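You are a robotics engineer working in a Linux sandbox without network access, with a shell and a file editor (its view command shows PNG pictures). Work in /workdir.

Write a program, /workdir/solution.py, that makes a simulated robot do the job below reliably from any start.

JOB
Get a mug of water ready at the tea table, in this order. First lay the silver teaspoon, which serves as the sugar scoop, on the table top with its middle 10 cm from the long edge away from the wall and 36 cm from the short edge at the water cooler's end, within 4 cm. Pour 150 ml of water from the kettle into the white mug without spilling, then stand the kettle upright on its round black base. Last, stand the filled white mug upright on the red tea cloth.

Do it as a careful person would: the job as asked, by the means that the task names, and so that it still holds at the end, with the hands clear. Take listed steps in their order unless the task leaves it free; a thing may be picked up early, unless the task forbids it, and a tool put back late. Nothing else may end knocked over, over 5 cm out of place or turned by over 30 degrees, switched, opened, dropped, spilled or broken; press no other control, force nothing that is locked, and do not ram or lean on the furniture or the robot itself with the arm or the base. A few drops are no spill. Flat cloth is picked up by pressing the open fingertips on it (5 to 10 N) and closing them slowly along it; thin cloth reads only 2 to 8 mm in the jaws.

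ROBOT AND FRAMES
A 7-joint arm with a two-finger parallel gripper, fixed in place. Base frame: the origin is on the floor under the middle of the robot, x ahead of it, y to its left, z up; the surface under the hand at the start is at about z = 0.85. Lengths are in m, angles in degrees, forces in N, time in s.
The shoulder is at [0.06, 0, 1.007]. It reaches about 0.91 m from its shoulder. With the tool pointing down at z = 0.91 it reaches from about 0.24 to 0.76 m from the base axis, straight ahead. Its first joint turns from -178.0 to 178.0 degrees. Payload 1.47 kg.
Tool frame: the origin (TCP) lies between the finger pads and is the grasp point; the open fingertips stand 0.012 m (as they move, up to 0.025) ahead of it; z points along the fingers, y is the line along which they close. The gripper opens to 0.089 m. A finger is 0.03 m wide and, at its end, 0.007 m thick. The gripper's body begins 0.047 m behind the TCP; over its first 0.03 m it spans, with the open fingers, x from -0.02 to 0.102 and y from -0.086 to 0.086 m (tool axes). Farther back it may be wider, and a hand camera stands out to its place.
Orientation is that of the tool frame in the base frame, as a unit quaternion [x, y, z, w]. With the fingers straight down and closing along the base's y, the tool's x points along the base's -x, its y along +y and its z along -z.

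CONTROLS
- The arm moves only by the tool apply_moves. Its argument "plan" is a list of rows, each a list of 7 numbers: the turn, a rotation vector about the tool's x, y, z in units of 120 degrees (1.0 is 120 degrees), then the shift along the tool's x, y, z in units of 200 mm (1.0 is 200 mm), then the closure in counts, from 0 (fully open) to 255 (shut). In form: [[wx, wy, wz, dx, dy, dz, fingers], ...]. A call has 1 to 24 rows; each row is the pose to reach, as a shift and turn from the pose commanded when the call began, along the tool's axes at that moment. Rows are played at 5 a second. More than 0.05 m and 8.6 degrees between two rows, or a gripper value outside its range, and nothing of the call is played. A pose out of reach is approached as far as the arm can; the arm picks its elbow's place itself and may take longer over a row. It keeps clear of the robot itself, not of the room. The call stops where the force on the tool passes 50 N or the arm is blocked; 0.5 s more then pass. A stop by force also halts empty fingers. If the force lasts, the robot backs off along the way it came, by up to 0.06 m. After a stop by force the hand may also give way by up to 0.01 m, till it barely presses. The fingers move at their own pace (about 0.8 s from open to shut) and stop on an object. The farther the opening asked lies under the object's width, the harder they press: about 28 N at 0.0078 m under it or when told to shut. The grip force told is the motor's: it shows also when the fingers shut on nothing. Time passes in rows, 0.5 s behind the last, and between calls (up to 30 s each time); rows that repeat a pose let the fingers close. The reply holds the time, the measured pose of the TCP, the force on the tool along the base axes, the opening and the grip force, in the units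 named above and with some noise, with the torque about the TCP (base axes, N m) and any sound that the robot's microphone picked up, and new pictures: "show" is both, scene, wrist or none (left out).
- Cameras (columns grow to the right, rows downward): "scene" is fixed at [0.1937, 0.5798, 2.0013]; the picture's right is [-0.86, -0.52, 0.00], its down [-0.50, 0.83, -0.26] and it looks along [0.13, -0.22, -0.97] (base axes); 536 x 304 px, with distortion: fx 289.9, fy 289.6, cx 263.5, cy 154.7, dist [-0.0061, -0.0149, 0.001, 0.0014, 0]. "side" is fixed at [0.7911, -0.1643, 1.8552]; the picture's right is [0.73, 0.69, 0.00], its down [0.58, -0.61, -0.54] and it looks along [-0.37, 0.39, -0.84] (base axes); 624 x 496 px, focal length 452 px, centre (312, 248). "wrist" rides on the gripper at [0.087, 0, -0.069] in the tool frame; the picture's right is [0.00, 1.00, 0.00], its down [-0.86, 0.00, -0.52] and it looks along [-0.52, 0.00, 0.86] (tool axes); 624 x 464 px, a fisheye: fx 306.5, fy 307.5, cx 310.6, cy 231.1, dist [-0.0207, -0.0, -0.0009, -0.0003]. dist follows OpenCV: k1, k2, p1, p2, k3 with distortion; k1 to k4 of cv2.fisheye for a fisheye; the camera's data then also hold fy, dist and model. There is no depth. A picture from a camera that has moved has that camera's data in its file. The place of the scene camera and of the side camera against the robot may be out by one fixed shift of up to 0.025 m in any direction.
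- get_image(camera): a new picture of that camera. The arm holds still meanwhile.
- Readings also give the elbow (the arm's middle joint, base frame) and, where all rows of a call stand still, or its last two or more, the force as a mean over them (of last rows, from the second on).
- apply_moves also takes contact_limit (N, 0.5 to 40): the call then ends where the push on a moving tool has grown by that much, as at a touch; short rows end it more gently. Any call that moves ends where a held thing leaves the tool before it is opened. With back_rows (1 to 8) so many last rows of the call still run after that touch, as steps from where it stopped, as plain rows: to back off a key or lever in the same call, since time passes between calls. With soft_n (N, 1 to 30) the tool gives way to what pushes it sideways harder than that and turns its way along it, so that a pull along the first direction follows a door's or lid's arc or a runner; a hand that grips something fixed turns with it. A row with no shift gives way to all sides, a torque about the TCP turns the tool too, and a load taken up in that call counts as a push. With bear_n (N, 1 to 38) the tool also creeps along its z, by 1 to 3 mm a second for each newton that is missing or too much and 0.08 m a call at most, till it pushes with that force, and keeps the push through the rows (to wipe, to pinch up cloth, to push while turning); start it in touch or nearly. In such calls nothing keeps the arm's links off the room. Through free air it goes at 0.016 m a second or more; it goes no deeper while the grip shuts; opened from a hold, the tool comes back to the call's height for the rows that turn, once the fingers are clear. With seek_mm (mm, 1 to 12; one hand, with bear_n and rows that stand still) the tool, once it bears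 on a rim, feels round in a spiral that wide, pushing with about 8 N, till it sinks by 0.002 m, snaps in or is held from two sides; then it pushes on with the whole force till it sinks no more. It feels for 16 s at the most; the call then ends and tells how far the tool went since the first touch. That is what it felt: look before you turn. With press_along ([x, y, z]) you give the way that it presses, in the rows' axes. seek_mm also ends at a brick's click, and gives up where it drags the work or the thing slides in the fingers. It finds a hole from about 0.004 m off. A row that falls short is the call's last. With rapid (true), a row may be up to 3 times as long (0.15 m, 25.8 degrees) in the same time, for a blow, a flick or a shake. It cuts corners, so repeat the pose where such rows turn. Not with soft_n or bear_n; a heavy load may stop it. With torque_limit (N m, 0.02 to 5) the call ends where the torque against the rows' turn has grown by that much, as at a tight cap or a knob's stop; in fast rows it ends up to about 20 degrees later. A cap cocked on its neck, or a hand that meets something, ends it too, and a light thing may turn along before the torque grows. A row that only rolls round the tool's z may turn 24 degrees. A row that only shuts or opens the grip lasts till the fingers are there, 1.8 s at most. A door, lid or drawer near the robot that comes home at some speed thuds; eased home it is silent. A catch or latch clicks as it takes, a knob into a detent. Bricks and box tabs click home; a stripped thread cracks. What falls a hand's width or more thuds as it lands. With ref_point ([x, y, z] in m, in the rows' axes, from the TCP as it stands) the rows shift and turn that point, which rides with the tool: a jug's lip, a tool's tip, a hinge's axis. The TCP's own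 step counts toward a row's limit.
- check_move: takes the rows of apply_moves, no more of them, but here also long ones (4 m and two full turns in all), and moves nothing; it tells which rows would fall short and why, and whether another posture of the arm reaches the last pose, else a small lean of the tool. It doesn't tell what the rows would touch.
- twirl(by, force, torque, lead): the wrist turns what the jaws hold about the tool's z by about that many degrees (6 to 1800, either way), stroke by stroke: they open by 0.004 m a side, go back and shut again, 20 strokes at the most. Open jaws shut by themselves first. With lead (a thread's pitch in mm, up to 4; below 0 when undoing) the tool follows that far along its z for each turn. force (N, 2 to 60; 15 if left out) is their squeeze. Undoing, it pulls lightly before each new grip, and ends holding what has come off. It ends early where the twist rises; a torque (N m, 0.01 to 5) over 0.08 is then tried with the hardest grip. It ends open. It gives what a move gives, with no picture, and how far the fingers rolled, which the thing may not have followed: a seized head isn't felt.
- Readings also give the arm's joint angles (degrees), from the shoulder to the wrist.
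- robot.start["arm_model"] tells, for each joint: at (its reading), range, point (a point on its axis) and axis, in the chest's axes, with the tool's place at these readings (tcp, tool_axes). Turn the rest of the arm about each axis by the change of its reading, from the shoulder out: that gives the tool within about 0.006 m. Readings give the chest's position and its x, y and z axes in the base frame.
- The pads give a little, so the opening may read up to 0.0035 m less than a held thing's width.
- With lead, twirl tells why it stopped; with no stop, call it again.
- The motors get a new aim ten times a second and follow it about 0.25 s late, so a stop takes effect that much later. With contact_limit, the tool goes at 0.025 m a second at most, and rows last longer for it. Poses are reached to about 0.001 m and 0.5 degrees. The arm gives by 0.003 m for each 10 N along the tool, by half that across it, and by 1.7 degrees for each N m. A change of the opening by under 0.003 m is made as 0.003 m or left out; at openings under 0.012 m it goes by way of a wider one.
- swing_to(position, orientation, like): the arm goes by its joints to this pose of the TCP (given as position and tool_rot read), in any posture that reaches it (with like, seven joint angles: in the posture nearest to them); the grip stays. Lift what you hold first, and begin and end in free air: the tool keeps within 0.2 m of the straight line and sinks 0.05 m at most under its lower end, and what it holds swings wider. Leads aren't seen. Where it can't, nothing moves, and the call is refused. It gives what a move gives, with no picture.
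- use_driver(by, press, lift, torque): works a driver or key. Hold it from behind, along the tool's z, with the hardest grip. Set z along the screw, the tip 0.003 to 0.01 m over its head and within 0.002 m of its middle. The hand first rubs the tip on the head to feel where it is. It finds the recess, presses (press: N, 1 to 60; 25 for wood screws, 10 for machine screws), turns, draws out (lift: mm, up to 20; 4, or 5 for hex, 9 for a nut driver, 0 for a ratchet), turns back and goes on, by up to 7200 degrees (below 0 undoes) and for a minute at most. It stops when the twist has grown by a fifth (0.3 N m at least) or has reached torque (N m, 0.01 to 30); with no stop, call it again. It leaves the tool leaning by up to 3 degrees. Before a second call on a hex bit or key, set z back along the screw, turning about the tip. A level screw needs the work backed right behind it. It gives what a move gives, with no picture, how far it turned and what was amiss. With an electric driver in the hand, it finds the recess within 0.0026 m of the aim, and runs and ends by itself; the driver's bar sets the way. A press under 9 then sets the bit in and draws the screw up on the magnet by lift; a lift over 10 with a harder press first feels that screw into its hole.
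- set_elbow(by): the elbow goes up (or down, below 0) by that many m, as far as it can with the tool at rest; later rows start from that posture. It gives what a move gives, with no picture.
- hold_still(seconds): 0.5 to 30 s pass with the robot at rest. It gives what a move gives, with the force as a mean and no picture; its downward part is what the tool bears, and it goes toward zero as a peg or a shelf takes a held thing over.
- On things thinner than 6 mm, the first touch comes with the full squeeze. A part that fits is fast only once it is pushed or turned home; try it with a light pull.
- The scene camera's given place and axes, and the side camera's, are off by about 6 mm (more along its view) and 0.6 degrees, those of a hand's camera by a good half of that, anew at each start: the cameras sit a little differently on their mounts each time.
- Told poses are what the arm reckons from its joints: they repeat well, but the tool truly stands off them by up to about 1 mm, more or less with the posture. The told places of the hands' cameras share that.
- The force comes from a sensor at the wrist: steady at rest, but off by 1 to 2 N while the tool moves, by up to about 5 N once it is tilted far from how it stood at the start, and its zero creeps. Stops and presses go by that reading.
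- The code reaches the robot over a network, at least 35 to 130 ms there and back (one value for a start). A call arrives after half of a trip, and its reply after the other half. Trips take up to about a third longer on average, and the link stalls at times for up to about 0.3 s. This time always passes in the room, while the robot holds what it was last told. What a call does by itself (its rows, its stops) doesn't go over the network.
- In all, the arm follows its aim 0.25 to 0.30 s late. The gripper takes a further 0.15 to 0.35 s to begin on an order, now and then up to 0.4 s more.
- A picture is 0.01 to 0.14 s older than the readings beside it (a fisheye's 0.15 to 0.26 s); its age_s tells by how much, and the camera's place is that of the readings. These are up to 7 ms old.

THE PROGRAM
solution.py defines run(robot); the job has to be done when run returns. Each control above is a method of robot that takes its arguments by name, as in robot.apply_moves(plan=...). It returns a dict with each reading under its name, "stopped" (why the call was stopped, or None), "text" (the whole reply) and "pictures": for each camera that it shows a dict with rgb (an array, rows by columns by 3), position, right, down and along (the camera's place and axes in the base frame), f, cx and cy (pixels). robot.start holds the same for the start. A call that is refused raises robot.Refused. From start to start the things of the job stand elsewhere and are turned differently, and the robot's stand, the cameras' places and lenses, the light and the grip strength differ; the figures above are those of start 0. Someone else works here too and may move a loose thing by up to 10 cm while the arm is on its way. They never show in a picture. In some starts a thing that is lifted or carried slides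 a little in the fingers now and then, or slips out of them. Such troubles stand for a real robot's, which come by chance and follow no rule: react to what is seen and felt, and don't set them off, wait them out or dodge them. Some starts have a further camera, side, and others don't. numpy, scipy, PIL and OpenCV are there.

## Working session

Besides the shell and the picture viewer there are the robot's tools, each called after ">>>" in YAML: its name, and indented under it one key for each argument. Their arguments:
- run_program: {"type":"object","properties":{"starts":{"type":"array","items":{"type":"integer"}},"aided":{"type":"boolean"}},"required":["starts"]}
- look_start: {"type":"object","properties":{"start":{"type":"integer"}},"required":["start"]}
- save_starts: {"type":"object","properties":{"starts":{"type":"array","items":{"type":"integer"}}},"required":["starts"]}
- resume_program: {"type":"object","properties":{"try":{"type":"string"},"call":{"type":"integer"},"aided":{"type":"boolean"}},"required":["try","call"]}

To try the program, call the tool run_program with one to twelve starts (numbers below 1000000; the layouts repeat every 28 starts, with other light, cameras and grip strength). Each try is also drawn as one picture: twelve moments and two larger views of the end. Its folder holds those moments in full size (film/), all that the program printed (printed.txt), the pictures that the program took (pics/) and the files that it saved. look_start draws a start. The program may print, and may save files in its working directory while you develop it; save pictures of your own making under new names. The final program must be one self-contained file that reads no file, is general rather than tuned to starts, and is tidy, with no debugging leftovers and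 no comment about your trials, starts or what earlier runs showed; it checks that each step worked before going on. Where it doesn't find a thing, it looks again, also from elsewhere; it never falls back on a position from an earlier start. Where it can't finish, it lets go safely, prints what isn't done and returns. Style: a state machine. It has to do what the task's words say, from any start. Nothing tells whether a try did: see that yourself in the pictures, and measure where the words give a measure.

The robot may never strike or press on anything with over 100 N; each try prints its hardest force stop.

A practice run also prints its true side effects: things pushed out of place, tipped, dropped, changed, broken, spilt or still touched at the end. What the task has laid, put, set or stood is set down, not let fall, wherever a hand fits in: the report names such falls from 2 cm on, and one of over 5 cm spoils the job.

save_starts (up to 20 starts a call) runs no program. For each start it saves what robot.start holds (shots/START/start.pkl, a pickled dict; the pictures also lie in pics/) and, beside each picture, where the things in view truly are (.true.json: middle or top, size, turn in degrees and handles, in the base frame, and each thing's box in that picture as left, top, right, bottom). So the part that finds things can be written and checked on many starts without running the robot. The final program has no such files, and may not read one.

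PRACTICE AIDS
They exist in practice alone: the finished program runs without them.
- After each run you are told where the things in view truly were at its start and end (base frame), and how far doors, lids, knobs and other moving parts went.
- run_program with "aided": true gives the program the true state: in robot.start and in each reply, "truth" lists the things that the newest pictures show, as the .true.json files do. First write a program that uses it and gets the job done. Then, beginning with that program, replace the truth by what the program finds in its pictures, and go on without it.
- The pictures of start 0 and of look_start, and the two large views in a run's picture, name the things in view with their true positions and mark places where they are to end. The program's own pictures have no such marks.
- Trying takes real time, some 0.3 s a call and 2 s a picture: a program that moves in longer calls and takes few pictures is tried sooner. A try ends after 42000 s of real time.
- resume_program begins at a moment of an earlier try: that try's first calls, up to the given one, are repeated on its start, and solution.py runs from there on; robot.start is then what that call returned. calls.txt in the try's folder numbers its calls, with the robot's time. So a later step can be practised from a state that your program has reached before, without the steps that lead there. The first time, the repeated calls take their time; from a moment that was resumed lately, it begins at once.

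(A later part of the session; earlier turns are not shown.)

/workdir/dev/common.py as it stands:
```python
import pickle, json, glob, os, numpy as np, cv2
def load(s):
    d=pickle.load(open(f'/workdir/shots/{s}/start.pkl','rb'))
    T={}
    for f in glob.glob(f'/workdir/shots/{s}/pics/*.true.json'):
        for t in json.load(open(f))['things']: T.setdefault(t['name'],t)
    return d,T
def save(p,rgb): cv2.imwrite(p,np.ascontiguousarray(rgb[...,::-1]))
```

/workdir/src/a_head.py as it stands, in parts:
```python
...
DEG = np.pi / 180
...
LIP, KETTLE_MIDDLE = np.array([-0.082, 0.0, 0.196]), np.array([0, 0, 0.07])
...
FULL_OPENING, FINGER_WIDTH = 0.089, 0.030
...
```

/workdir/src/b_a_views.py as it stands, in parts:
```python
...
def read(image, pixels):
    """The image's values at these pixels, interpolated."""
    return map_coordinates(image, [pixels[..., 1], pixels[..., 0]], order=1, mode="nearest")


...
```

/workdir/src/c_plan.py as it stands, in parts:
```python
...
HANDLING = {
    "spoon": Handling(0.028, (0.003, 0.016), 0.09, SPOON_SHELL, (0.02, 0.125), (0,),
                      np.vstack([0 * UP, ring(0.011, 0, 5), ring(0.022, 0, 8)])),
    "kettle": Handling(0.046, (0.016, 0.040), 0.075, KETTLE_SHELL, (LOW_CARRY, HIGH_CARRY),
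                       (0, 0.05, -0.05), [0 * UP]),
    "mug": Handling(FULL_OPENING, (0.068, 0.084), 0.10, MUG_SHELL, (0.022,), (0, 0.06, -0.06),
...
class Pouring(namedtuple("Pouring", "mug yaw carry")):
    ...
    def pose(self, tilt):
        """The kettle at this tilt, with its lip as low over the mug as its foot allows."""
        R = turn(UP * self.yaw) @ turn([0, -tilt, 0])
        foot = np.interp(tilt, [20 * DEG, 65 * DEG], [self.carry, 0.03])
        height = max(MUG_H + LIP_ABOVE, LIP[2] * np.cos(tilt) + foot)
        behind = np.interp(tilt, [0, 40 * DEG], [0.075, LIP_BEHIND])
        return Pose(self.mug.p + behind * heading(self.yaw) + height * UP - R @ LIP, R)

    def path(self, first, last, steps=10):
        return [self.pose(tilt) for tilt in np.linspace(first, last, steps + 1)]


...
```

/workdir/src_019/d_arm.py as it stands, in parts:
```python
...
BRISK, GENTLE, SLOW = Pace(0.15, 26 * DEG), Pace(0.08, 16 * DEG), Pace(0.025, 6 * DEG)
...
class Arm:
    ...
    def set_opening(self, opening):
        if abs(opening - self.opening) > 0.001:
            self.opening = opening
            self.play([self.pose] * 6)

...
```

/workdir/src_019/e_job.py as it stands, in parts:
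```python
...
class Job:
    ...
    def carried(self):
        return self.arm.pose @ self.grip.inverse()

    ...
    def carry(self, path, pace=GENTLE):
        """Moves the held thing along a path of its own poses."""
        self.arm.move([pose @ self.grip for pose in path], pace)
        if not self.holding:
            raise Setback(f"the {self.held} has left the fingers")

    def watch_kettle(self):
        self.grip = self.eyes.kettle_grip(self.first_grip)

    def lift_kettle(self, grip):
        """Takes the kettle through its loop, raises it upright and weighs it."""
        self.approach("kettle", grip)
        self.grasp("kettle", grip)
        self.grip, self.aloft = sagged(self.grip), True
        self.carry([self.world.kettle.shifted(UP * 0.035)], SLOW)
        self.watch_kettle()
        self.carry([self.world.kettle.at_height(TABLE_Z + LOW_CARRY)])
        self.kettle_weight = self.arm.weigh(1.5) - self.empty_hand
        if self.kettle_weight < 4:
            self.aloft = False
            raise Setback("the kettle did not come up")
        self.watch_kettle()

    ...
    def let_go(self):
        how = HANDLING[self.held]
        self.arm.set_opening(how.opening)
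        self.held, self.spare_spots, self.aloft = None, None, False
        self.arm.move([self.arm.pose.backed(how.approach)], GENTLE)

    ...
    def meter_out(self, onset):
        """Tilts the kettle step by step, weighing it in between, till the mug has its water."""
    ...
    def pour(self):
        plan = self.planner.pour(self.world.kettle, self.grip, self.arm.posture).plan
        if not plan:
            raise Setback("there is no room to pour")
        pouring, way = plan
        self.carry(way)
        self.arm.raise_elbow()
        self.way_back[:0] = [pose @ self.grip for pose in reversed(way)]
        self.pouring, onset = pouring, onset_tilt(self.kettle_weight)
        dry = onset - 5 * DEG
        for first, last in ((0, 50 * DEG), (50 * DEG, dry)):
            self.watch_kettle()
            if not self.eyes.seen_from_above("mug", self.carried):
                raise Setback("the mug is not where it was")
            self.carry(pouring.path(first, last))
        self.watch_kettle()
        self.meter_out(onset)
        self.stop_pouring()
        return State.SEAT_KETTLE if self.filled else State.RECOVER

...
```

```bash
cd /workdir; python3 - <<'EOF'
import re
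p='src/e_job.py'; s=open(p).read()
s=s.replace('''        how = HANDLING[self.held]
        self.arm.set_opening(how.opening)
        self.held, self.spare_spots''','''        how = HANDLING[self.held]
        self.arm.set_opening(np.clip(self.arm.width + 0.012, how.opening, FULL_OPENING))
        self.held, self.spare_spots''')
s=s.replace('''    def lift_kettle(self, grip):''','''    def keep_kettle_at(self, pose):
        """Looks at the kettle in the hand, and brings it back to this pose if it has slid."""
        for _ in range(3):
            self.watch_kettle()
            lip_off = np.linalg.norm(self.carried @ LIP - pose @ LIP)
            if lip_off < 0.006 and abs(self.carried.tilt - pose.tilt) < 3 * DEG:
                return
            self.carry([pose], SLOW)

    def lift_kettle(self, grip):''')
s=s.replace('''            self.carry(pouring.path(first, last))
        self.watch_kettle()
        self.meter_out(onset)''','''            self.carry(pouring.path(first, last))
        self.keep_kettle_at(pouring.pose(dry))
        self.meter_out(onset)''')
open(p,'w').write(s)
EOF
diff src_019/e_job.py src/e_job.py; cat dev/spy.py; sed -n 1,200p dev/fk.py
```

```text
151a152,160
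>     def keep_kettle_at(self, pose):
>         """Looks at the kettle in the hand, and brings it back to this pose if it has slid."""
>         for _ in range(3):
>             self.watch_kettle()
>             lip_off = np.linalg.norm(self.carried @ LIP - pose @ LIP)
>             if lip_off < 0.006 and abs(self.carried.tilt - pose.tilt) < 3 * DEG:
>                 return
>             self.carry([pose], SLOW)
> 
209c218
<         self.arm.set_opening(how.opening)
---
>         self.arm.set_opening(np.clip(self.arm.width + 0.012, how.opening, FULL_OPENING))
351c360
<         self.watch_kettle()
---
>         self.keep_kettle_at(pouring.pose(dry))


# ===================================== DEV ONLY =====================================
import pickle, time as _time
def _tr(reply):
    T={}
    for t in reply.get('truth',[]) or []:
        n=t['name']
        while n in T: n+='+'
        T[n]=t
    return T
def _kpose(T):
    k=T['kettle']; l=T['kettle lid']
    y=-unit(l['axis']); d=np.array(l['centre'])-np.array(k['centre']); d-=y*(d@y)
    loc=axes([-0.0276,0,0.101],[0,1,0]); R=axes(d,y)@loc.T
    if (np.array(l['pivot'])-l['centre'])@R[:,0]<0: R=axes(d,-y)@loc.T
    return Pose(np.array(l['centre'])-R@[0,0,0.199],R)
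class Spy:
    def __init__(s,robot):
        s._r=robot; s.start=robot.start; s.Refused=robot.Refused; s.log=[]; s.T=_tr(robot.start); s.n=0; s.tag=''; s.last=robot.start
        s._keep('start',{},robot.start)
    def _keep(s,name,kw,r):
        e={k:v for k,v in r.items() if k not in('pictures','text')}
        e['pictures']={c:{k:v for k,v in p.items() if k!='rgb'} for c,p in (r.get('pictures') or {}).items()}
        e.update(call=name,n=s.n,tag=s.tag,kw={k:v for k,v in kw.items() if k!='plan'}); e['text']=r.get('text','')[:700]; s.log.append(e)
        if 'position' in r: s.last=r
        T=_tr(r)
        for k,t in T.items():
            if k in s.T and 'centre' in t and not k.endswith('+') and k!='kettle lid':
                d=np.array(t['centre'])-s.T[k]['centre']; held=JOB and JOB.held
                if np.linalg.norm(d)>0.004 and not (held and held in k and k!='kettle base'):
                    print('   [moved]',s.n,s.tag,k,np.round(d,3),'yaw',s.T[k].get('yaw'),t.get('yaw'),'tilt',t.get('tilt'),'tcp dist %.2f'%np.linalg.norm(np.array(s.last['position'])-t['centre']))
        s.T.update(T)
        for line in r.get('text','').split('\n'):
            if any(w in line for w in('sound','heard','thud','click','short','reach')): print('   [text]',s.n,line[:150])
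        if r.get('stopped') and not kw.get('contact_limit'): print('   [stop]',s.n,r['stopped'])
    def __getattr__(s,name):
        def f(**kw):
            t0=_time.time(); r=getattr(s._r,name)(**kw); s.n+=1; s._keep(name,kw,r); s.log[-1]['wall']=_time.time()-t0
            if _time.time()-T0>WALL_LIMIT: raise SystemExit('watchdog')
            return r
        return f
JOB=None; T0=_time.time(); WALL_LIMIT=16000
def _wrap_states():
    for st in State:
        n=st.name.lower()
        if hasattr(Job,n):
            def g(self,_f=getattr(Job,n),_n=n):
                self.arm.robot.tag=_n; print('>>',_n,'call',self.arm.robot.n,'t',self.arm.reply['time']); return _f(self)
            setattr(Job,n,g)
_wrap_states()
def run(robot):
    global JOB
    spy=Spy(robot); t0=_time.process_time()
    import threading,os,sys
    def _kill():
        pickle.dump(spy.log,open('log.pkl','wb')); print('hard watchdog',flush=True); os._exit(1)
    tm=threading.Timer(WALL_LIMIT+300,_kill); tm.daemon=True; tm.start()
    try:
        JOB=Job(spy)
        if 'dev_main' in globals(): dev_main(JOB)
        else: JOB.run()
    finally:
        pickle.dump(spy.log,open('log.pkl','wb')); print('calls',spy.n,'sim',spy.last['time'],'cpu %.0f'%(_time.process_time()-t0),'wall %.0f'%(_time.time()-T0))
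"""Kinematic stand-in for robot and eyes: exercises the state machine and the planner."""
from common import *
import time as _t,sys,traceback
exec(''.join(open('/workdir/src/'+f).read() for f in ['a_head.py','w_world.py','b_a_views.py','b_b_shapes.py','b_c_find.py','c_plan.py','d_arm.py','e_job.py']))
_s=open('tp.py').read(); exec(_s[_s.index('def tworld'):_s.index('def info')])
_s=open('r1.py').read(); exec(_s[_s.index('def parts'):_s.index('if __name__')])
class time:
    @staticmethod
    def sleep(x): RB.pass_time(x)
class Refused(Exception): pass
class Robot:
    Refused=Refused
    def __init__(s,layout,seed,trouble):
        d,T=load(layout); s.w=tworld(T,layout); s.r=np.random.default_rng(seed); s.kin=Kinematics(d); s.P=Planner(s.kin,s.w)
        s.q=np.radians(d['joint angles']); s.pose=s.kin.tool_at(s.q); s.t=0; s.open=0.0888; s.held=None; s.n=0; s.zero=0
        s.weight=s.r.uniform(11.5,14); s.onset=onset_tilt(s.weight)+s.r.normal()*DEG; s.gone=0; s.inmug=0; s.trouble=trouble; s.notes=[]; s.least=(1,'')
        s.start=dict(d,**s.reply()); s.sag=s.r.uniform(4,20 if trouble else 12)*DEG; s.move_at=s.r.integers(4,110) if trouble else -1; s.slips=int(trouble and s.r.random()<.4)
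    def reply(s,stop=None,**k):
        return dict({'position':s.pose.p,'tool_rot':Rotation.from_matrix(s.pose.R).as_quat(),'joint angles':s.q/DEG,'opening':s.open,'time':s.t,'stopped':stop,'elbow':s.kin.forward(s.q[None])[2][0,3]},**k)
    def note(s,x):
        if x not in s.notes: s.notes.append(x); VERB and print('     !',x)
    def pass_time(s,dt):
        s.t+=dt
        if s.held=='kettle':
            pend=max(ML_PER_RAD*(s.w.kettle.tilt-s.onset)-s.gone,0); out=pend-pend/(1+WEIR*np.sqrt(pend)*dt/2)**2; s.gone+=out
            if np.linalg.norm((s.w.kettle@LIP-s.w.mug.p)[:2])<0.034: s.inmug+=out
            elif out>0.5: s.note('SPILL')
    def floor(s,name,pose):
        if name=='kettle' and apart(pose,s.w.base)<0.012: return TABLE_Z+BASE_SEAT
        return TABLE_Z
    def disturb(s):
        s.n+=1
        if s.n==s.move_at:
            for _ in range(200):
                n=s.r.choice(['mug','mug','kettle','base','spoon']); a=getattr(s.w,n)
                if n==s.held or np.linalg.norm(s.pose.p-a.p)<0.2 or n=='spoon' and s.w.spoon_on_mug or n in('kettle','base') and s.w.kettle_seated: continue
                if n=='mug' and s.held=='kettle' and s.w.kettle.tilt>0.5: continue
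                b=a.shifted(s.r.uniform(.03,.1)*heading(s.r.uniform(0,7))); sh={'mug':MUG_SHELL,'kettle':KETTLE_SHELL,'spoon':SPOON_SHELL,'base':balls_of(ring(BASE_R,0.01,16),0)}[n]
                if s.w.inside_edge(b.p)>{'kettle':.085,'base':.09}.get(n,.05) and Obstacles(s.w,(n,'spoon' if s.w.spoon_on_mug else '')).clearance(b@sh[:,:3],sh[:,3])>.01:
                    if n=='mug' and s.w.spoon_on_mug and s.held!='spoon': s.w.spoon=s.w.spoon.shifted(b.p-a.p)
                    setattr(s.w,n,b); s.note('moved %s in %s'%(n,STATE[-1])); break
    def check(s):
        near=[n for n in('kettle','mug','spoon') if np.linalg.norm(s.pose.p-getattr(s.w,n)@{'kettle':[.119,0,.15],'mug':[0,0,.07],'spoon':[0,0,0]}[n])<0.09]
        wo=set(near)|{s.held}|({'mug'} if 'spoon' in near and s.w.spoon_on_mug else set())
        load=NO_LOAD
        if s.held:
            a=getattr(s.w,s.held); load=placed(s.pose.inverse()@a,HANDLING[s.held].shell)
            if s.held=='kettle' and apart(a,s.w.base)<0.012: wo.add('base')
            if s.held=='kettle' and a.tilt>.5: wo.add('mug')
        r=s.P.room_in(s.q[None],np.vstack([hand_balls(s.open),load]),Obstacles(s.w,wo))[0]
        if r<s.least[0]:
            s.least=(r,STATE[-1])
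            if r<0.002 and VERB: print('      tight',s.n,s.held,parts(s.P,s.q,np.vstack([hand_balls(s.open),load]),Obstacles(s.w,wo)),'sag %.0f'%(s.sag/DEG))
    def settle(s):
        if not s.held: return 0
        n=s.held; a=s.pose@s.grip.inverse(); pts={'kettle':ring(KETTLE_R,0,16),'mug':ring(MUG_R,0,8),'spoon':np.zeros((1,3))}[n]
        if n=='kettle' and not s.sagged and (a@pts)[:,2].max()>TABLE_Z+0.008 and s.loop:
            s.sagged=True; x=s.r.uniform(-1,1,2)*(12 if s.trouble else 4)*DEG
            s.grip=Pose(s.grip.p,turn([x[0],s.sag,x[1]])@s.grip.R); a=s.pose@s.grip.inverse(); s.lifting=True
        setattr(s.w,n,a); depth=s.floor(n,a)-(a@pts)[:,2].min()
        if depth<-0.003: s.lifting=False
        if n=='spoon' and s.slips and a.p[2]>TABLE_Z+.05 and apart(a,s.w.mug)>.12 and s.r.random()<.3:
            s.slips=0; s.held=None; s.open=0.0; s.w.spoon=Pose.upright(*a.p[:2],s.r.uniform(0,7)); s.note('spoon slipped')
        return 0 if s.lifting else depth
    def apply_moves(s,plan,contact_limit=None):
        s.disturb(); base=s.pose; last=base; stop=None; assert 1<=len(plan)<=24
        goals=[base@Pose(np.array(r[3:6])*.2,turn(np.array(r[:3])*120*DEG)) for r in plan]
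        for a,b in zip([base]+goals,goals):
            d=a.inverse()@b
            if np.linalg.norm(d.p)>0.05 or np.linalg.norm(turn_of(d.R))>8.6*DEG: s.note('REFUSED row in '+STATE[-1]); raise Refused('row too long')
        for r,g in zip(plan,goals):
            z0=s.pose.p[2]; q,miss=s.kin.solve(s.q[None],g.p[None],g.R[None],6); s.q=q[0]; s.pose=s.kin.tool_at(s.q); s.pass_time(0.2)
            want=FULL_OPENING*(1-r[6]/255)
            if s.held and want>s.open+0.003:
                a=getattr(s.w,s.held); f=s.floor(s.held,a)
                if a.p[2]>f+0.012 and not (s.held=='spoon' and apart(a,s.w.mug)<.03): s.note('DROP %s %.0f'%(s.held,1000*(a.p[2]-f)))
                if not (s.held=='spoon' and apart(a,s.w.mug)<.03): setattr(s.w,s.held,Pose.upright(*a.p[:2],a.yaw,f))
                s.held=None
            if not s.held:
                s.open=want
                if want<0.001:
                    for n,at,wd in(('kettle',[.119,0,.138],.026),('kettle',[.104,0,.188],.022),('mug',[0,0,MUG_H-.022],.078),('spoon',[0,0,.025],.006)):
                        if np.linalg.norm(getattr(s.w,n)@at-s.pose.p)<0.016 and s.open0>wd:
                            s.held=n; s.open=wd; s.grip=getattr(s.w,n).inverse()@s.pose; s.sagged=False; s.loop=at[2]==.138; s.lifting=False
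                s.open0=want
            depth=s.settle(); s.check()
            if miss[0]>0.004: stop='short'; s.note('short in '+STATE[-1]); break
            if depth>0.0005 and contact_limit and s.pose.p[2]<z0: stop='contact'; break
            if depth>0.006: s.note('RAM %s in %s'%(s.held,STATE[-1]))
        s.pass_time(0.55); s.zero+=s.r.normal()*0.15; return s.reply(stop)
    def hold_still(s,seconds):
        s.disturb(); s.pass_time(seconds/2+.25); f=s.zero+s.r.normal()*.015+(s.weight-s.gone/ML_PER_N if s.held=='kettle' else 0); s.pass_time(seconds/2+.25); s.zero+=s.r.normal()*.012
        return s.reply(**{'mean force':[0,0,-f]})
    def swing_to(s,position,orientation,like):
        s.disturb()
        for q in np.linspace(s.q,np.radians(like),10): s.q=q; s.pose=s.kin.tool_at(q); s.check()
        s.note('swing'); s.t+=3; return s.reply()
    def set_elbow(s,by):
        h=lambda q:s.kin.forward(q[None])[2][0,3,2]
        for _ in range(40):
            p,R,pts,d=s.kin.forward(s.q[None]); Jm=np.concatenate([np.cross(d,p[:,None]-pts),d],2)[0].T; nul=np.linalg.svd(Jm)[2][-1]
            c=[s.kin.solve((s.q+k*.06*nul)[None],s.pose.p[None],s.pose.R[None],3) for k in(1,-1)]; c=[q[0] for q,m in c if m[0]<.001 and s.kin.slack(q)[0]>.05]
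            if not c or max(map(h,c))<h(s.q)+.0005: break
            s.q=max(c,key=h); s.check()
        return s.reply()
class Eyes:
    def __init__(s,arm,kin,world): s.arm,s.world,s.T=arm,world,RB.w
    def noisy(s,n):
        a=getattr(s.T,n); return Pose(a.p+[*RB.r.normal(size=2)*.001,0],a.R)
    def look(s): RB.disturb(); return 1
    def find_table(s,v): s.world.table=s.T.table
    def find_things(s,v):
        for n in('spoon','mug','kettle','base','cloth'): setattr(s.world,n,s.noisy(n))
        s.world.others=s.T.others; return set()
    def still(s,n): return apart(getattr(s.world,n),getattr(s.T,n))<.012
    def look_closely(s,n): return s.still(n)
    between_fingers=look_closely
    def seen_from_above(s,n,k): return s.still(n)
    def water_in_mug(s): return RB.inmug
    def kettle_grip(s,taken):
        if RB.held!='kettle': raise Setback('no kettle')
        if RB.trouble and RB.r.random()<.15:
            RB.grip=Pose(RB.grip.p,turn(RB.r.normal(size=3)*2*DEG)@RB.grip.R); RB.settle()
        return RB.grip
STATE=['start']
for st in State:
    n=st.name.lower()
    if hasattr(Job,n):
        def g(self,_f=getattr(Job,n),_n=n):
            STATE.append(_n); VERB and print('>>',_n,RB.n,*['%s %s'%(k,tb(RB.w,getattr(RB.w,k))) for k in('kettle','mug','base') if _n in('take_kettle','recover')],flush=True); return _f(self)
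        setattr(Job,n,g)
VERB=False
def one(layout,seed,trouble):
    global RB,J
    RB=Robot(layout,seed,trouble); del STATE[1:]; t0=_t.time()
    import io; out=io.StringIO()
    try:
        with contextlib.redirect_stdout(sys.stdout if VERB else out): J=Job(RB); J.run()
    except Exception: traceback.print_exc()
    w=RB.w; ok=w.spoon_laid and w.kettle_seated and w.mug_on_cloth and abs(RB.inmug-150)<22 and not RB.held
    msgs=Counter(l for l in out.getvalue().split('\n') if l and not l.startswith('Done'))
    print(layout,seed,'ok ' if ok else 'FAIL','%.0fml'%RB.inmug,'least %.0f %s'%(1000*RB.least[0],RB.least[1]),'n',RB.n,'t %.0f cpu %.0f'%(RB.t,_t.time()-t0),'room' if 'make_room' in STATE else '',RB.notes or '',dict(msgs) or '',flush=True)
if __name__=='__main__':
    trouble,seed=int(sys.argv[1]),int(sys.argv[2]); L=[int(x) for x in sys.argv[3:]]; VERB=len(L)==1
    for l in L: one(l,seed*100+l,trouble)
```

```bash
cd /workdir; ls data | tail -30; ls runs/019_start114; ls runs/019_start114/pics | head -50; cat runs/019_start114/printed.txt | head -80; cat dev/o8.py; cat dev/o15.py
```

```text
014_start66
014_start68
014_start71
014_start72
014_start74
014_start76
018_start100
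018_start106
018_start108
018_start110
018_start84
018_start85
018_start86
018_start91
018_start93
018_start96
018_start97
018_start99
019_start114
019_start119
019_start121
019_start124
019_start125
019_start127
019_start128
019_start130
019_start132
019_start133
019_start136
019_start138
calls.txt
film
film.png
log.pkl
pics
printed.txt
solution.py
000_scene.json
000_scene.png
000_side.json
000_side.png
000_wrist.json
000_wrist.png
001_scene.json
001_scene.png
005_wrist.json
005_wrist.png
007_wrist.json
007_wrist.png
010_wrist.json
010_wrist.png
011_scene.json
011_scene.png
015_wrist.json
015_wrist.png
019_wrist.json
019_wrist.png
031_wrist.json
031_wrist.png
034_wrist.json
034_wrist.png
036_wrist.json
036_wrist.png
043_wrist.json
043_wrist.png
047_wrist.json
047_wrist.png
053_wrist.json
053_wrist.png
056_wrist.json
056_wrist.png
060_wrist.json
060_wrist.png
061_scene.json
061_scene.png
063_wrist.json
063_wrist.png
064_scene.json
064_scene.png
066_wrist.json
066_wrist.png
083_wrist.json
083_wrist.png
084_scene.json
084_scene.png
091_wrist.json
091_wrist.png
>> survey call 0 t 0.0
   found spoon 2,3/0 mug -0,2/5 kettle 2,3/-0 base 2,2/0 cloth ? others 3 
>> take_spoon call 9 t 13.1
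   sight close spoon q0.90 shift 0 err 2,3/0
   sight between spoon q0.79 shift 1 err 2,4/0
>> lay_spoon call 16 t 32.3
   touch spoon True z -0.1
>> survey call 21 t 44.7
   found spoon 2,3/-0 mug -0,2/-5 kettle 2,3/-0 base 2,3/0 cloth ? others 3 
>> take_kettle call 28 t 57.0
   swing off [ 1.  0. -0.  0. -0. -0.  0.]
   sight lift q0.73 shift 3 err 0,1/-0
   sight lift q0.43 shift 1 err 1,-0/-1
   in hand [  3. -12.  -3.] err lip [0. 1. 5.] foot [-2. -3.  4.]
   in hand [  4. -13.  -5.] err lip [-0.  1.  3.] foot [-1. -4.  3.]
   weight 13.29 slope 25
>> pour call 43 t 91.5
   pour plan room 0.019 yaw 165 h 0.13
   in hand [  4. -16.  -6.] err lip [-1. -2. -0.] foot [  1. -10.   1.]
   sight above mug q0.92 shift 1 err 1,2/-5
   in hand [ 2. -2. -4.] err lip [ 1. -1.  1.] foot [  1. -10.   2.]
   in hand [ 6.  1. -4.] err lip [ 1. -1.  3.] foot [-0.  2.  2.]
   m t115.30 tilt 64.45 true 65.3 load 13.160 gone 0 pend -246
   m t118.70 tilt 74.48 true 75.3 load 12.940 gone 12 pend 34
   m t119.80 tilt 74.48 true 75.3 load 12.760 gone 43 pend 47
   m t120.90 tilt 74.48 true 75.3 load 12.680 gone 51 pend 35
   m t122.00 tilt 74.48 true 75.3 load 12.630 gone 54 pend 27
   m t123.10 tilt 74.48 true 75.3 load 12.600 gone 57 pend 21
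   m t126.40 tilt 78.40 true 78.5 load 12.140 gone 107 pend 82
   m t127.50 tilt 78.40 true 78.5 load 11.970 gone 127 pend 58
   m t128.60 tilt 78.40 true 78.5 load 11.870 gone 137 pend 41
   poured 150 onset 73.1
   in hand [ 7. -7. -7.] err lip [1. 1. 3.] foot [-0.  2.  3.]
>> seat_kettle call 66 t 138.1
   sight above base q1.00 shift 1 err 2,2/0
   [text] 69 out of reach, approached as far as the arm can: row 5 (row 5: the arm would meet the robot's body; short by 0.019 m and 3.0 degrees)
SEAT_KETTLE: a move was cut short (the tool is off its way)
>> recover call 69 t 146.4
   [text] 70 out of reach, approached as far as the arm can: row 3 (row 3: the arm would meet the robot's body; short by 0.012 m and 0.0 degrees)
RECOVER: a move was cut short (the tool is off its way)
>> recover call 70 t 148.2
   [text] 71 out of reach, approached as far as the arm can: row 2 (row 2: the arm would meet the robot's body; short by 0.012 m and 0.0 degrees)
RECOVER: a move was cut short (the tool is off its way)
>> recover call 71 t 149.9
   in hand [  8. -11.  -9.] err lip [1. 0. 2.] foot [ 1. -1.  2.]
   touch kettle True z 2.6
>> survey call 77 t 164.8
   swing off [ 1. -0. -0.  1. -2. -0.  2.]
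   swing off [ 0.  0.  0. -0.  0.  0. -0.]
   swing off [-4. -0.  2.  0.  1. -0. -1.]
   found spoon 1,3/-0 mug 0,2/-5 kettle 1,2/0 base 2,3/0 cloth ? others 3 
>> take_kettle call 88 t 186.4
   swing off [-5. -0.  4.  0.  1. -0. -1.]
   sight lift q0.74 shift 1 err 0,1/-1
   sight lift q0.42 shift 1 err -0,0/-1
   in hand [ -1. -12.  -1.] err lip [1. 0. 3.] foot [-2. -7.  2.]
   in hand [ -1. -13.   0.] err lip [-0.  0.  3.] foot [-1. -5.  2.]
   weight 12.03 slope 7
>> seat_kettle call 104 t 223.3
   in hand [ -2. -13.   0.] err lip [0. 1. 3.] foot [-1. -5.  2.]
   touch kettle True z 2.3
   [text] 111 out of reach, approached as far as the arm can: row 4 (row 4: the arm would meet the robot's body; short by 0.008 m and 0.0 degrees)
SEAT_KETTLE: a move was cut short (the tool is off its way)
>> recover call 111 t 239.6
>> survey call 111 t 239.6
   swing off [-4.  0.  3.  0.  1. -1. -1.]
   swing off [-1. -0.  1.  0.  0.  0. -0.]
   found spoon 2,2/-0 mug -0,2/5 kettle 0,-1/-1 base 2,2/0 cloth ? others 3 MISSING {'kettle'}
   found spoon 6,3/-1 mug 1,2/5 kettle 10,-2/-15 base 2,2/0 cloth ? others 3 
>> take_mug call 127 t 267.7
   sight close mug q0.78 shift 1 err -1,2/5
   gauge 140 meter 150
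   sight between mug q0.45 shift 1 err -1,1/5
>> set_mug call 134 t 283.0
   touch mug True z 1.7
>> survey call 139 t 302.2
   found spoon 2,2/-1 mug 1,1/-5 kettle 10,-2/-15 base 2,2/0 cloth ? others 3 MISSING {'kettle'}
   found spoon 2,2/-1 mug 2,1/0 kettle 10,-2/-15 base 2,2/0 cloth ? others 3 MISSING {'kettle', 'base'}
   found spoon 2,2/-0 mug 1,1/-5 kettle 10,-2/-15 base 1,2/0 cloth ? others 3 MISSING {'kettle'}
Done, with about 140 ml of water in the mug.
from vs import *
import vs
# replay all surveys, print shares for each thing
names=('find_kettle','find_base','find_spoon','find_cloth','find_mugs'); LOG={}
def wrapf(n):
    f=getattr(vs,n)
    def g(*a,**k):
        r=f(*a,**k); LOG[n]=(r,a[0]); return r
    setattr(vs,n,g)
for n in names: wrapf(n)
def surveys(R):
    G=[];g=[];last=-9
    for e in R.P:
        if e['tag'].startswith('survey') and e['cam']=='wrist':
            if len(g)==3 or (g and e['n']-last>7): G.append(g); g=[]
            g.append(e); last=e['n']
    return G+[g]
show=[a for a in sys.argv[1:] if ':' in a]; ims=[]
for d in dict.fromkeys(a.split(':')[0] for a in sys.argv[1:]):
    if not os.path.exists('/workdir/data/'+d+'/log.pkl'): continue
    R=Replay('/workdir/data/'+d); w=World(); eyes=Eyes(R,None,w); eyes.find_table([])
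    for g in surveys(R):
        V=R.views(eyes,g); LOG.clear(); S=[e for e in R.P if e['cam']=='scene']; R.scene=S[min(1,len(S)-1)]
        if not w.complete: eyes.find_table(V)
        miss=eyes.find_things(V); T=g[-1]['T']; out=''
        for n in('kettle','base','spoon'):
            if 'find_'+n in LOG:
                r=LOG['find_'+n][0]; t=truth(T,n); out+=' %s %.2f@%.0f/%.0f/z%.0f'%(n,r.share,1000*apart(r.pose,t),(n!='base')*wrap(r.pose.yaw-t.yaw)/DEG,1000*(r.pose.p-t.p)[2])
        t=w.mug; out+=' mugs '+' '.join('%.2f%s'%(m.share,'W' if wh else '') for m,wh in LOG['find_mugs'][0] if m.share>.35)
        print(d,g[0]['n'],len(g),out,'MISS %s'%miss if miss else '',flush=True)
        if '%s:%d'%(d,g[0]['n']) in show:
            k=LOG['find_kettle'][0].pose; t=truth(T,'kettle')
            ims+=[draw(v,[(p@kettle_outline(p.inverse()@v.pose.p)[0],c) for p,c in((k,(255,0,255)),(t,(0,255,0)))],1,0.6) for v in LOG['find_mugs'][1][:0]+V]
if ims: tile(ims,3)
from vs import *
D=pickle.load(open('held.pkl','rb')); rng=np.random.default_rng(0); out={}
for d,(mp,mR,C) in D.items():
    R=Replay('/workdir/data/'+d); eyes=Eyes.__new__(Eyes); eyes.arm=R; eyes.mount=Pose(mp,mR); eyes.world=World()
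    for e in R.P:
        t=e['tag'].split(':')[-1].split()
        if e['cam']!='wrist' or len(t)<2 or t[0] not in('close','between'): continue
        R.e=e; v=eyes.look(); k=truth(e['T'],t[1]); reaches=(14,7,3,2) if t[0]=='close' else (20,10,5,3)
        def tr(p):
            setattr(eyes.world,t[1],p); s=eyes.sight(t[1],v,reaches); return s.share,apart(s.pose,p)*1000,apart(s.pose,k)*1000,abs(wrap(s.pose.yaw-k.yaw))/DEG,np.linalg.norm(s.pose@[.119,0,.138]-k@[.119,0,.138])*1000
        pos=np.array([tr(Pose(k.p+[*rng.normal(size=2)*(.003 if t[0]=='close' else .0015),0],k.R@turn(UP*rng.normal()*DEG))) for _ in range(5)])
        neg=np.array([tr(Pose(k.p+rng.uniform(.03,.1)*heading(rng.uniform(0,7)),k.R)) for _ in range(12)])
        out.setdefault(t[0]+t[1],[]).append((pos,neg))
        if pos[:,0].min()<(.55 if t[0]=='close' else .35) or pos[:,2].max()>7: print(d,e['n'],e['tag'],pos[:,0].round(2),pos[:,4].round(),'z %.2f'%R.pose.R[2,2])
for k,L in out.items():
    pos=np.vstack([a for a,b in L]); neg=np.vstack([b for a,b in L]); print(k,'pos',np.percentile(pos,[0,5,50,95,100],axis=0).round(2).T.tolist()); n=neg[neg[:,1]<12]; print('  neg',len(neg),len(n),np.percentile(n[:,0],[50,75,90,95,100]).round(2))
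```

```bash
cd /workdir/dev; export OMP_NUM_THREADS=1 OPENBLAS_NUM_THREADS=1; (timeout 560 python3 o8.py $(ls ../data | grep '^019') > /tmp/o8a.txt 2>&1 &) ; timeout 560 python3 fk.py 1 31 0 2 4 6 8 10 12 13 15 16 18 26 > /tmp/fka.txt 2>&1; cat /tmp/fka.txt; cat /tmp/o8a.txt
```

```text
0 3100 ok  158ml least 7 pour n 91 t 173 cpu 13  ['moved mug in take_spoon'] {'TAKE_SPOON: the spoon is not where it was': 1}
2 3102 ok  153ml least 10 survey n 108 t 216 cpu 30  ['spoon slipped', 'swing', 'moved mug in survey'] {'LAY_SPOON: the spoon has left the fingers': 1}
4 3104 ok  159ml least -25 take_kettle n 130 t 256 cpu 24  ['spoon slipped', 'swing', 'moved base in pour'] {'LAY_SPOON: the spoon has left the fingers': 1, 'SEAT_KETTLE: the base is not where it was': 1}
6 3106 ok  166ml least 24 take_mug n 127 t 251 cpu 27  ['spoon slipped', 'swing', 'moved mug in pour'] {'LAY_SPOON: the spoon has left the fingers': 1, 'POUR: the mug is not where it was': 1}
8 3108 ok  165ml least 9 pour n 131 t 257 cpu 36  ['spoon slipped', 'swing', 'moved mug in survey'] {'LAY_SPOON: the spoon has left the fingers': 1, 'POUR: there is no room to pour': 1}
10 3110 ok  152ml least 19 seat_kettle n 92 t 175 cpu 19  ['moved mug in survey', 'swing'] 
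12 3112 ok  153ml least 11 seat_kettle n 85 t 161 cpu 26  ['spoon slipped', 'swing'] {'LAY_SPOON: the spoon has left the fingers': 1}
13 3113 ok  156ml least 10 make_room n 115 t 228 cpu 47 room ['moved mug in take_spoon', 'spoon slipped', 'swing'] {'TAKE_SPOON: the spoon is not where it was': 1, 'LAY_SPOON: the spoon has left the fingers': 1}
15 3115 ok  155ml least -14 make_room n 199 t 395 cpu 48 room ['moved base in lay_spoon', 'short in take_kettle', 'swing', 'short in pour'] {'POUR: there is no room to pour': 1, 'TAKE_KETTLE: the fingers did not get round the kettle': 2, 'POUR: a move was cut short (short)': 1, 'SEAT_KETTLE: there is no way to put the kettle down': 1}
16 3116 ok  166ml least 14 take_kettle n 84 t 167 cpu 22  ['swing'] 
18 3118 ok  148ml least -8 take_kettle n 100 t 197 cpu 32  ['spoon slipped', 'moved mug in lay_spoon', 'swing'] {'LAY_SPOON: the spoon has left the fingers': 1}
26 3126 ok  152ml least 16 seat_kettle n 107 t 205 cpu 34 room ['swing', 'moved mug in seat_kettle'] 
019_start114 4 3  kettle 0.84@1/-0/z0 base 0.98@2/0/z0 spoon 0.81@1/-0/z0 mugs 0.91 0.81W 0.95 
019_start114 24 3  kettle 0.83@4/-0/z1 base 0.97@3/0/z0 spoon 0.95@3/-0/z0 mugs 0.94W 0.98 0.94 0.35W 0.37W 
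019_start114 84 3  kettle 0.75@2/-0/z2 base 0.97@3/0/z0 spoon 0.95@3/0/z0 mugs 0.98W 0.95 0.96 0.41W 
019_start114 117 3  kettle 0.76@7/-1/z2 spoon 0.94@3/-0/z0 mugs 0.97W 0.96 0.97 0.37W 0.37W 
019_start114 123 3  kettle 0.78@6/-1/z6 spoon 0.90@7/-1/z0 mugs 0.94W 0.97 0.98 0.36W 
019_start114 141 3  kettle 0.75@6/-1/z2 spoon 0.95@3/-1/z0 mugs 0.98 0.98 0.96W 0.40W 
019_start114 147 3  kettle 0.76@6/-1/z7 spoon 0.96@3/-1/z0 mugs 0.98 0.94W 0.98 0.39W 
019_start114 153 3  kettle 0.76@5/-0/z2 spoon 0.92@2/-0/z0 mugs 0.92W 0.95 0.90 
019_start119 4 3  kettle 0.82@3/-0/z-1 base 0.96@2/0/z0 spoon 0.83@3/1/z0 mugs 0.92 0.94 0.82W 0.43W 
019_start119 24 3  kettle 0.84@3/-0/z0 base 0.96@1/0/z0 spoon 0.98@3/1/z0 mugs 0.94W 0.86 0.93 0.37W 
019_start119 82 3  kettle 0.79@2/-1/z0 spoon 0.91@3/0/z0 mugs 0.93W 0.88 0.90 
019_start119 102 3  kettle 0.79@2/-1/z1 spoon 0.92@3/-0/z0 mugs 0.89W 0.85 0.91 
019_start121 4 3  kettle 0.87@3/-0/z1 base 0.98@3/0/z0 spoon 0.86@3/-1/z0 mugs 0.86 0.94 0.82W 
019_start121 24 3  kettle 0.84@3/-0/z0 base 0.97@3/0/z0 spoon 0.94@3/1/z0 mugs 0.94W 0.90 0.95 0.36W 
019_start121 85 3  kettle 0.74@4/-2/z-1 spoon 0.87@2/-0/z0 mugs 0.89W 0.91 0.90 
019_start121 103 3  kettle 0.75@4/-1/z1 spoon 0.88@2/0/z0 mugs 0.90W 0.90 0.92 0.38W 
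019_start124 4 3  kettle 0.84@1/-0/z-1 base 0.93@3/0/z0 spoon 0.84@1/-0/z0 mugs 0.99 0.90 0.82W 0.38W 
019_start124 24 3  kettle 0.84@1/-0/z-0 base 0.93@0/0/z0 spoon 0.87@2/0/z0 mugs 0.95W 0.92 0.98 0.39W 
019_start124 83 3  kettle 0.82@3/-2/z-1 spoon 0.89@1/0/z0 mugs 0.92W 0.95 0.91 0.42W 
019_start124 92 3  kettle 0.83@3/-1/z0 spoon 0.90@1/0/z0 mugs 0.94W 0.92 0.93 
019_start124 151 3  kettle 0.81@3/-1/z-0 spoon 0.96@0/0/z0 mugs 0.90W 0.90 0.92 
019_start124 168 3  kettle 0.83@4/-2/z1 spoon 0.87@2/1/z0 mugs 0.93 0.94 0.87W 
019_start125 4 3  kettle 0.86@4/-1/z-1 base 0.97@1/-0/z0 mugs 0.89 0.94 MISS {'mug', 'spoon'}
019_start125 12 2  kettle 0.84@5/-1/z-0 base 0.99@2/-0/z0 spoon 0.86@1/-0/z0 mugs 0.84 0.89 0.83W 
019_start125 30 3  kettle 0.83@4/-1/z-0 base 0.98@1/-0/z0 spoon 0.87@0/-0/z0 mugs 0.94 0.86 0.92W 
019_start125 40 3  kettle 0.82@4/-1/z-1 base 0.98@2/-0/z0 spoon 0.88@2/0/z0 mugs 0.93 0.94 0.93W 
019_start125 58 3  kettle 0.74@4/0/z0 base 0.74@3/-0/z0 spoon 0.86@1/-1/z0 mugs 0.92 0.88 0.92W 
019_start125 120 3  kettle 0.85@1/1/z-0 spoon 0.78@6/0/z0 mugs 0.88 0.88 0.89W 
019_start125 138 3  kettle 0.85@1/1/z0 spoon 0.88@1/-1/z0 mugs 0.81W 0.88 0.86 
019_start127 4 3  kettle 0.83@5/-0/z-1 base 0.97@3/0/z0 spoon 0.84@3/1/z0 mugs 0.86 0.89W 0.89 
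019_start127 24 3  kettle 0.75@3/-1/z-0 base 0.91@2/0/z0 spoon 0.91@2/-0/z0 mugs 0.96W 0.89 0.92 
019_start127 86 3  kettle 0.79@1/1/z1 spoon 0.93@2/0/z0 mugs 0.91 0.93W 0.89 
019_start127 104 3  kettle 0.76@2/0/z-1 spoon 0.86@7/0/z0 mugs 0.87W 0.87 0.88 
019_start128 4 3  kettle 0.85@3/1/z-1 base 0.95@3/-0/z0 spoon 0.80@4/1/z0 mugs 0.92 0.91 0.85W 
019_start128 24 3  kettle 0.87@2/2/z1 base 0.94@2/-0/z0 spoon 0.89@1/-0/z0 mugs 0.95W 0.96 0.93 
019_start128 84 3  kettle 0.83@3/1/z0 spoon 0.89@1/-1/z0 mugs 0.93W 0.92 0.97 
019_start128 103 3  kettle 0.85@3/1/z0 spoon 0.92@4/1/z0 mugs 0.93 0.91W 0.95 
019_start130 4 3  kettle 0.80@2/-0/z-1 base 1.00@1/0/z0 spoon 0.75@1/-1/z0 mugs 0.89 0.85 0.80W 0.37W 
019_start130 26 3  kettle 0.82@2/-1/z-0 base 0.98@2/0/z0 spoon 0.92@1/1/z0 mugs 0.92W 0.88 0.82 0.37W 
019_start130 84 3  kettle 0.68@2/-0/z-0 spoon 0.92@5/1/z0 mugs 0.91W 0.87 0.80 0.35W 
019_start130 106 3  kettle 0.68@2/-0/z1 spoon 0.86@5/1/z0 mugs 0.85W 0.84 0.82 0.36W 
019_start132 4 3  kettle 0.86@4/-0/z0 base 0.99@3/-0/z0 spoon 0.88@3/1/z0 mugs 0.94 0.84W 0.96 0.35W 
019_start132 24 3  kettle 0.85@3/-0/z-1 base 0.98@2/-0/z0 spoon 0.91@1/-0/z0 mugs 0.94W 0.94 0.95 0.41W 
019_start132 81 3  kettle 0.78@3/-1/z-0 spoon 0.88@1/0/z0 mugs 0.94W 0.96 0.90 
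019_start132 99 3  kettle 0.75@3/-1/z-1 spoon 0.89@2/-1/z0 mugs 0.92W 0.94 0.92 0.44W 
019_start133 4 3  kettle 0.84@3/-0/z1 base 0.99@3/-0/z0 spoon 0.89@1/1/z0 mugs 0.89 0.97 0.83W 
019_start133 24 3  kettle 0.82@3/-1/z-1 base 0.97@1/-0/z0 spoon 0.90@2/2/z0 mugs 0.97 0.97W 0.91 0.40W 
019_start133 82 3  kettle 0.80@4/-2/z0 spoon 0.92@2/1/z0 mugs 0.92W 0.91 0.94 
019_start133 102 3  kettle 0.81@4/-1/z1 spoon 0.93@2/2/z0 mugs 0.97W 0.94 0.96 0.45W 
019_start136 4 3  kettle 0.79@4/-1/z-3 base 0.90@5/0/z0 spoon 0.79@4/-0/z0 mugs 0.86 0.85 0.81W 0.41W 
019_start136 24 3  kettle 0.85@4/-0/z-2 base 0.98@3/0/z0 spoon 0.89@6/0/z0 mugs 0.85 0.90W 0.82 0.41W 0.35W 0.39W 
019_start136 83 3  kettle 0.74@4/-2/z0 spoon 0.93@4/0/z0 mugs 0.92W 0.83 0.88 
019_start136 101 3  kettle 0.75@4/-1/z2 spoon 0.93@2/0/z0 mugs 0.87W 0.88 0.83 
019_start138 4 3  kettle 0.83@2/0/z0 base 0.99@3/0/z0 spoon 0.90@2/0/z0 mugs 0.85 0.93 0.85W 0.44W 
019_start138 34 3  kettle 0.84@2/0/z1 base 0.94@2/0/z0 spoon 0.89@2/-0/z0 mugs 0.93 0.95 0.83W 
019_start138 53 3  kettle 0.84@1/0/z0 base 0.93@3/0/z0 spoon 0.92@3/0/z0 mugs 0.93 0.93 0.94W 
019_start138 113 3  kettle 0.83@1/0/z0 spoon 0.94@3/-0/z0 mugs 0.88 0.84 0.93W 
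019_start138 131 3  kettle 0.84@2/1/z0 spoon 0.90@2/-1/z0 mugs 0.94W 0.89 0.88 
```

```bash
cd /workdir/dev; export OMP_NUM_THREADS=1 OPENBLAS_NUM_THREADS=1; python3 fk.py 1 31 4 > /tmp/f4.txt 2>&1 & python3 fk.py 1 31 18 > /tmp/f18.txt 2>&1; wait; python3 fk.py 1 31 15 > /tmp/f15.txt 2>&1; cat /tmp/f4.txt /tmp/f18.txt /tmp/f15.txt | cut -c1-220
```

```text
>> survey 0
>> take_spoon 7
>> lay_spoon 12
     ! spoon slipped
LAY_SPOON: the spoon has left the fingers
>> recover 13 kettle [-0.11  0.12  0.  ] yaw -90 mug [ 0.111 -0.069  0.   ] yaw -90 base [-0.367  0.112  0.   ] yaw -39
>> survey 15
>> take_spoon 22
>> lay_spoon 27
>> survey 32
>> take_kettle 39 kettle [-0.11  0.12  0.  ] yaw -90 mug [ 0.111 -0.069  0.   ] yaw -90 base [-0.367  0.112  0.   ] yaw -39
     ! swing
>> pour 50
     ! moved base in pour
>> seat_kettle 73
SEAT_KETTLE: the base is not where it was
>> recover 73 kettle [ 0.072 -0.221  0.13 ] yaw -105 mug [ 0.111 -0.069  0.   ] yaw -90 base [-0.311  0.07   0.   ] yaw -39
      tight 77 kettle min 0.002 ball 42/123 at [-0.219  0.121  0.032] own 0.308 slack 16 sag 17
      tight 77 kettle min 0.001 ball 42/123 at [-0.219  0.121  0.03 ] own 0.308 slack 16 sag 17
      tight 77 kettle min 0.000 ball 42/123 at [-0.219  0.121  0.027] own 0.308 slack 16 sag 17
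      tight 77 kettle min 0.000 ball 42/123 at [-0.219  0.121  0.025] own 0.308 slack 15 sag 17
      tight 77 kettle min 0.000 ball 42/123 at [-0.219  0.121  0.022] own 0.308 slack 15 sag 17
>> survey 79
>> take_kettle 89 kettle [-0.109  0.121  0.   ] yaw -120 mug [ 0.111 -0.069  0.   ] yaw -90 base [-0.311  0.07   0.   ] yaw -39
      tight 98 kettle min -0.025 ball 42/123 at [-0.244  0.079  0.015] own 0.328 slack 40 sag 17
>> seat_kettle 100
>> survey 106
>> take_mug 113
>> set_mug 117
>> survey 122
Done, with about 159 ml of water in the mug.
4 3104 ok  159ml least -25 take_kettle n 130 t 256 cpu 30  ['spoon slipped', 'swing', 'moved base in pour'] 
>> survey 0
>> take_spoon 7
>> lay_spoon 12
     ! spoon slipped
LAY_SPOON: the spoon has left the fingers
>> recover 13 kettle [-0.11  0.04  0.  ] yaw -90 mug [ 0.111 -0.15   0.   ] yaw -90 base [-0.385 -0.049  0.   ] yaw -10
>> survey 15
>> take_spoon 22
>> lay_spoon 28
     ! moved mug in lay_spoon
>> survey 33
>> take_kettle 41 kettle [-0.11  0.04  0.  ] yaw -90 mug [ 0.069 -0.071  0.   ] yaw -90 base [-0.385 -0.049  0.   ] yaw -10
     ! swing
      tight 50 kettle min -0.008 ball 49/123 at [-0.08  -0.087  0.003] own 0.251 slack 36 sag 20
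>> pour 52
>> seat_kettle 70
>> survey 75
>> take_mug 85
>> set_mug 89
>> survey 94
Done, with about 148 ml of water in the mug.
18 3118 ok  148ml least -8 take_kettle n 100 t 197 cpu 30  ['spoon slipped', 'moved mug in lay_spoon', 'swing'] 
>> survey 0
>> take_spoon 7
>> lay_spoon 12
     ! moved base in lay_spoon
>> survey 17
>> take_kettle 24 kettle [-0.194 -0.063  0.   ] yaw 86 mug [ 0.035 -0.109  0.   ] yaw -90 base [-0.364 -0.006  0.   ] yaw 3
>> make_room 24
      tight 31 kettle min -0.014 ball 54/123 at [-0.289 -0.008 -0.013] own 0.329 slack 55 sag 16
      tight 31 kettle min -0.014 ball 54/123 at [-0.29  -0.011 -0.006] own 0.329 slack 57 sag 16
>> survey 38
>> take_kettle 45 kettle [-0.165  0.056  0.   ] yaw 26 mug [ 0.035 -0.109  0.   ] yaw -90 base [-0.364 -0.006  0.   ] yaw 3
>> pour 54
POUR: there is no room to pour
>> recover 54 kettle [-0.164  0.046  0.062] yaw 29 mug [ 0.035 -0.109  0.   ] yaw -90 base [-0.364 -0.006  0.   ] yaw 3
>> survey 59
>> take_kettle 66 kettle [-0.166  0.055  0.   ] yaw 14 mug [ 0.035 -0.109  0.   ] yaw -90 base [-0.364 -0.006  0.   ] yaw 3
     ! short in take_kettle
TAKE_KETTLE: the fingers did not get round the kettle
>> recover 71 kettle [-0.166  0.055  0.   ] yaw 14 mug [ 0.035 -0.109  0.   ] yaw -90 base [-0.364 -0.006  0.   ] yaw 3
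>> survey 71
>> take_kettle 78 kettle [-0.166  0.055  0.   ] yaw 14 mug [ 0.035 -0.109  0.   ] yaw -90 base [-0.364 -0.006  0.   ] yaw 3
TAKE_KETTLE: the fingers did not get round the kettle
>> recover 83 kettle [-0.166  0.055  0.   ] yaw 14 mug [ 0.035 -0.109  0.   ] yaw -90 base [-0.364 -0.006  0.   ] yaw 3
>> survey 83
>> take_kettle 90 kettle [-0.166  0.055  0.   ] yaw 14 mug [ 0.035 -0.109  0.   ] yaw -90 base [-0.364 -0.006  0.   ] yaw 3
     ! swing
>> pour 101
     ! short in pour
POUR: a move was cut short (short)
>> recover 120 kettle [ 0.263 -0.111  0.115] yaw -1 mug [ 0.035 -0.109  0.   ] yaw -90 base [-0.364 -0.006  0.   ] yaw 3
>> survey 127
>> take_kettle 134 kettle [-0.167  0.056  0.   ] yaw 14 mug [ 0.035 -0.109  0.   ] yaw -90 base [-0.364 -0.006  0.   ] yaw 3
>> seat_kettle 143
SEAT_KETTLE: there is no way to put the kettle down
>> recover 143 kettle [-0.166  0.058  0.06 ] yaw 14 mug [ 0.035 -0.109  0.   ] yaw -90 base [-0.364 -0.006  0.   ] yaw 3
>> survey 148
>> take_kettle 158 kettle [-0.166  0.058  0.   ] yaw 44 mug [ 0.035 -0.109  0.   ] yaw -90 base [-0.364 -0.006  0.   ] yaw 3
>> seat_kettle 170
>> survey 175
>> take_mug 182
>> set_mug 186
>> survey 191
Done, with about 155 ml of water in the mug.
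15 3115 ok  155ml least -14 make_room n 199 t 395 cpu 44 room ['moved base in lay_spoon', 'short in take_kettle', 'swing', 'short in pour'] 
```

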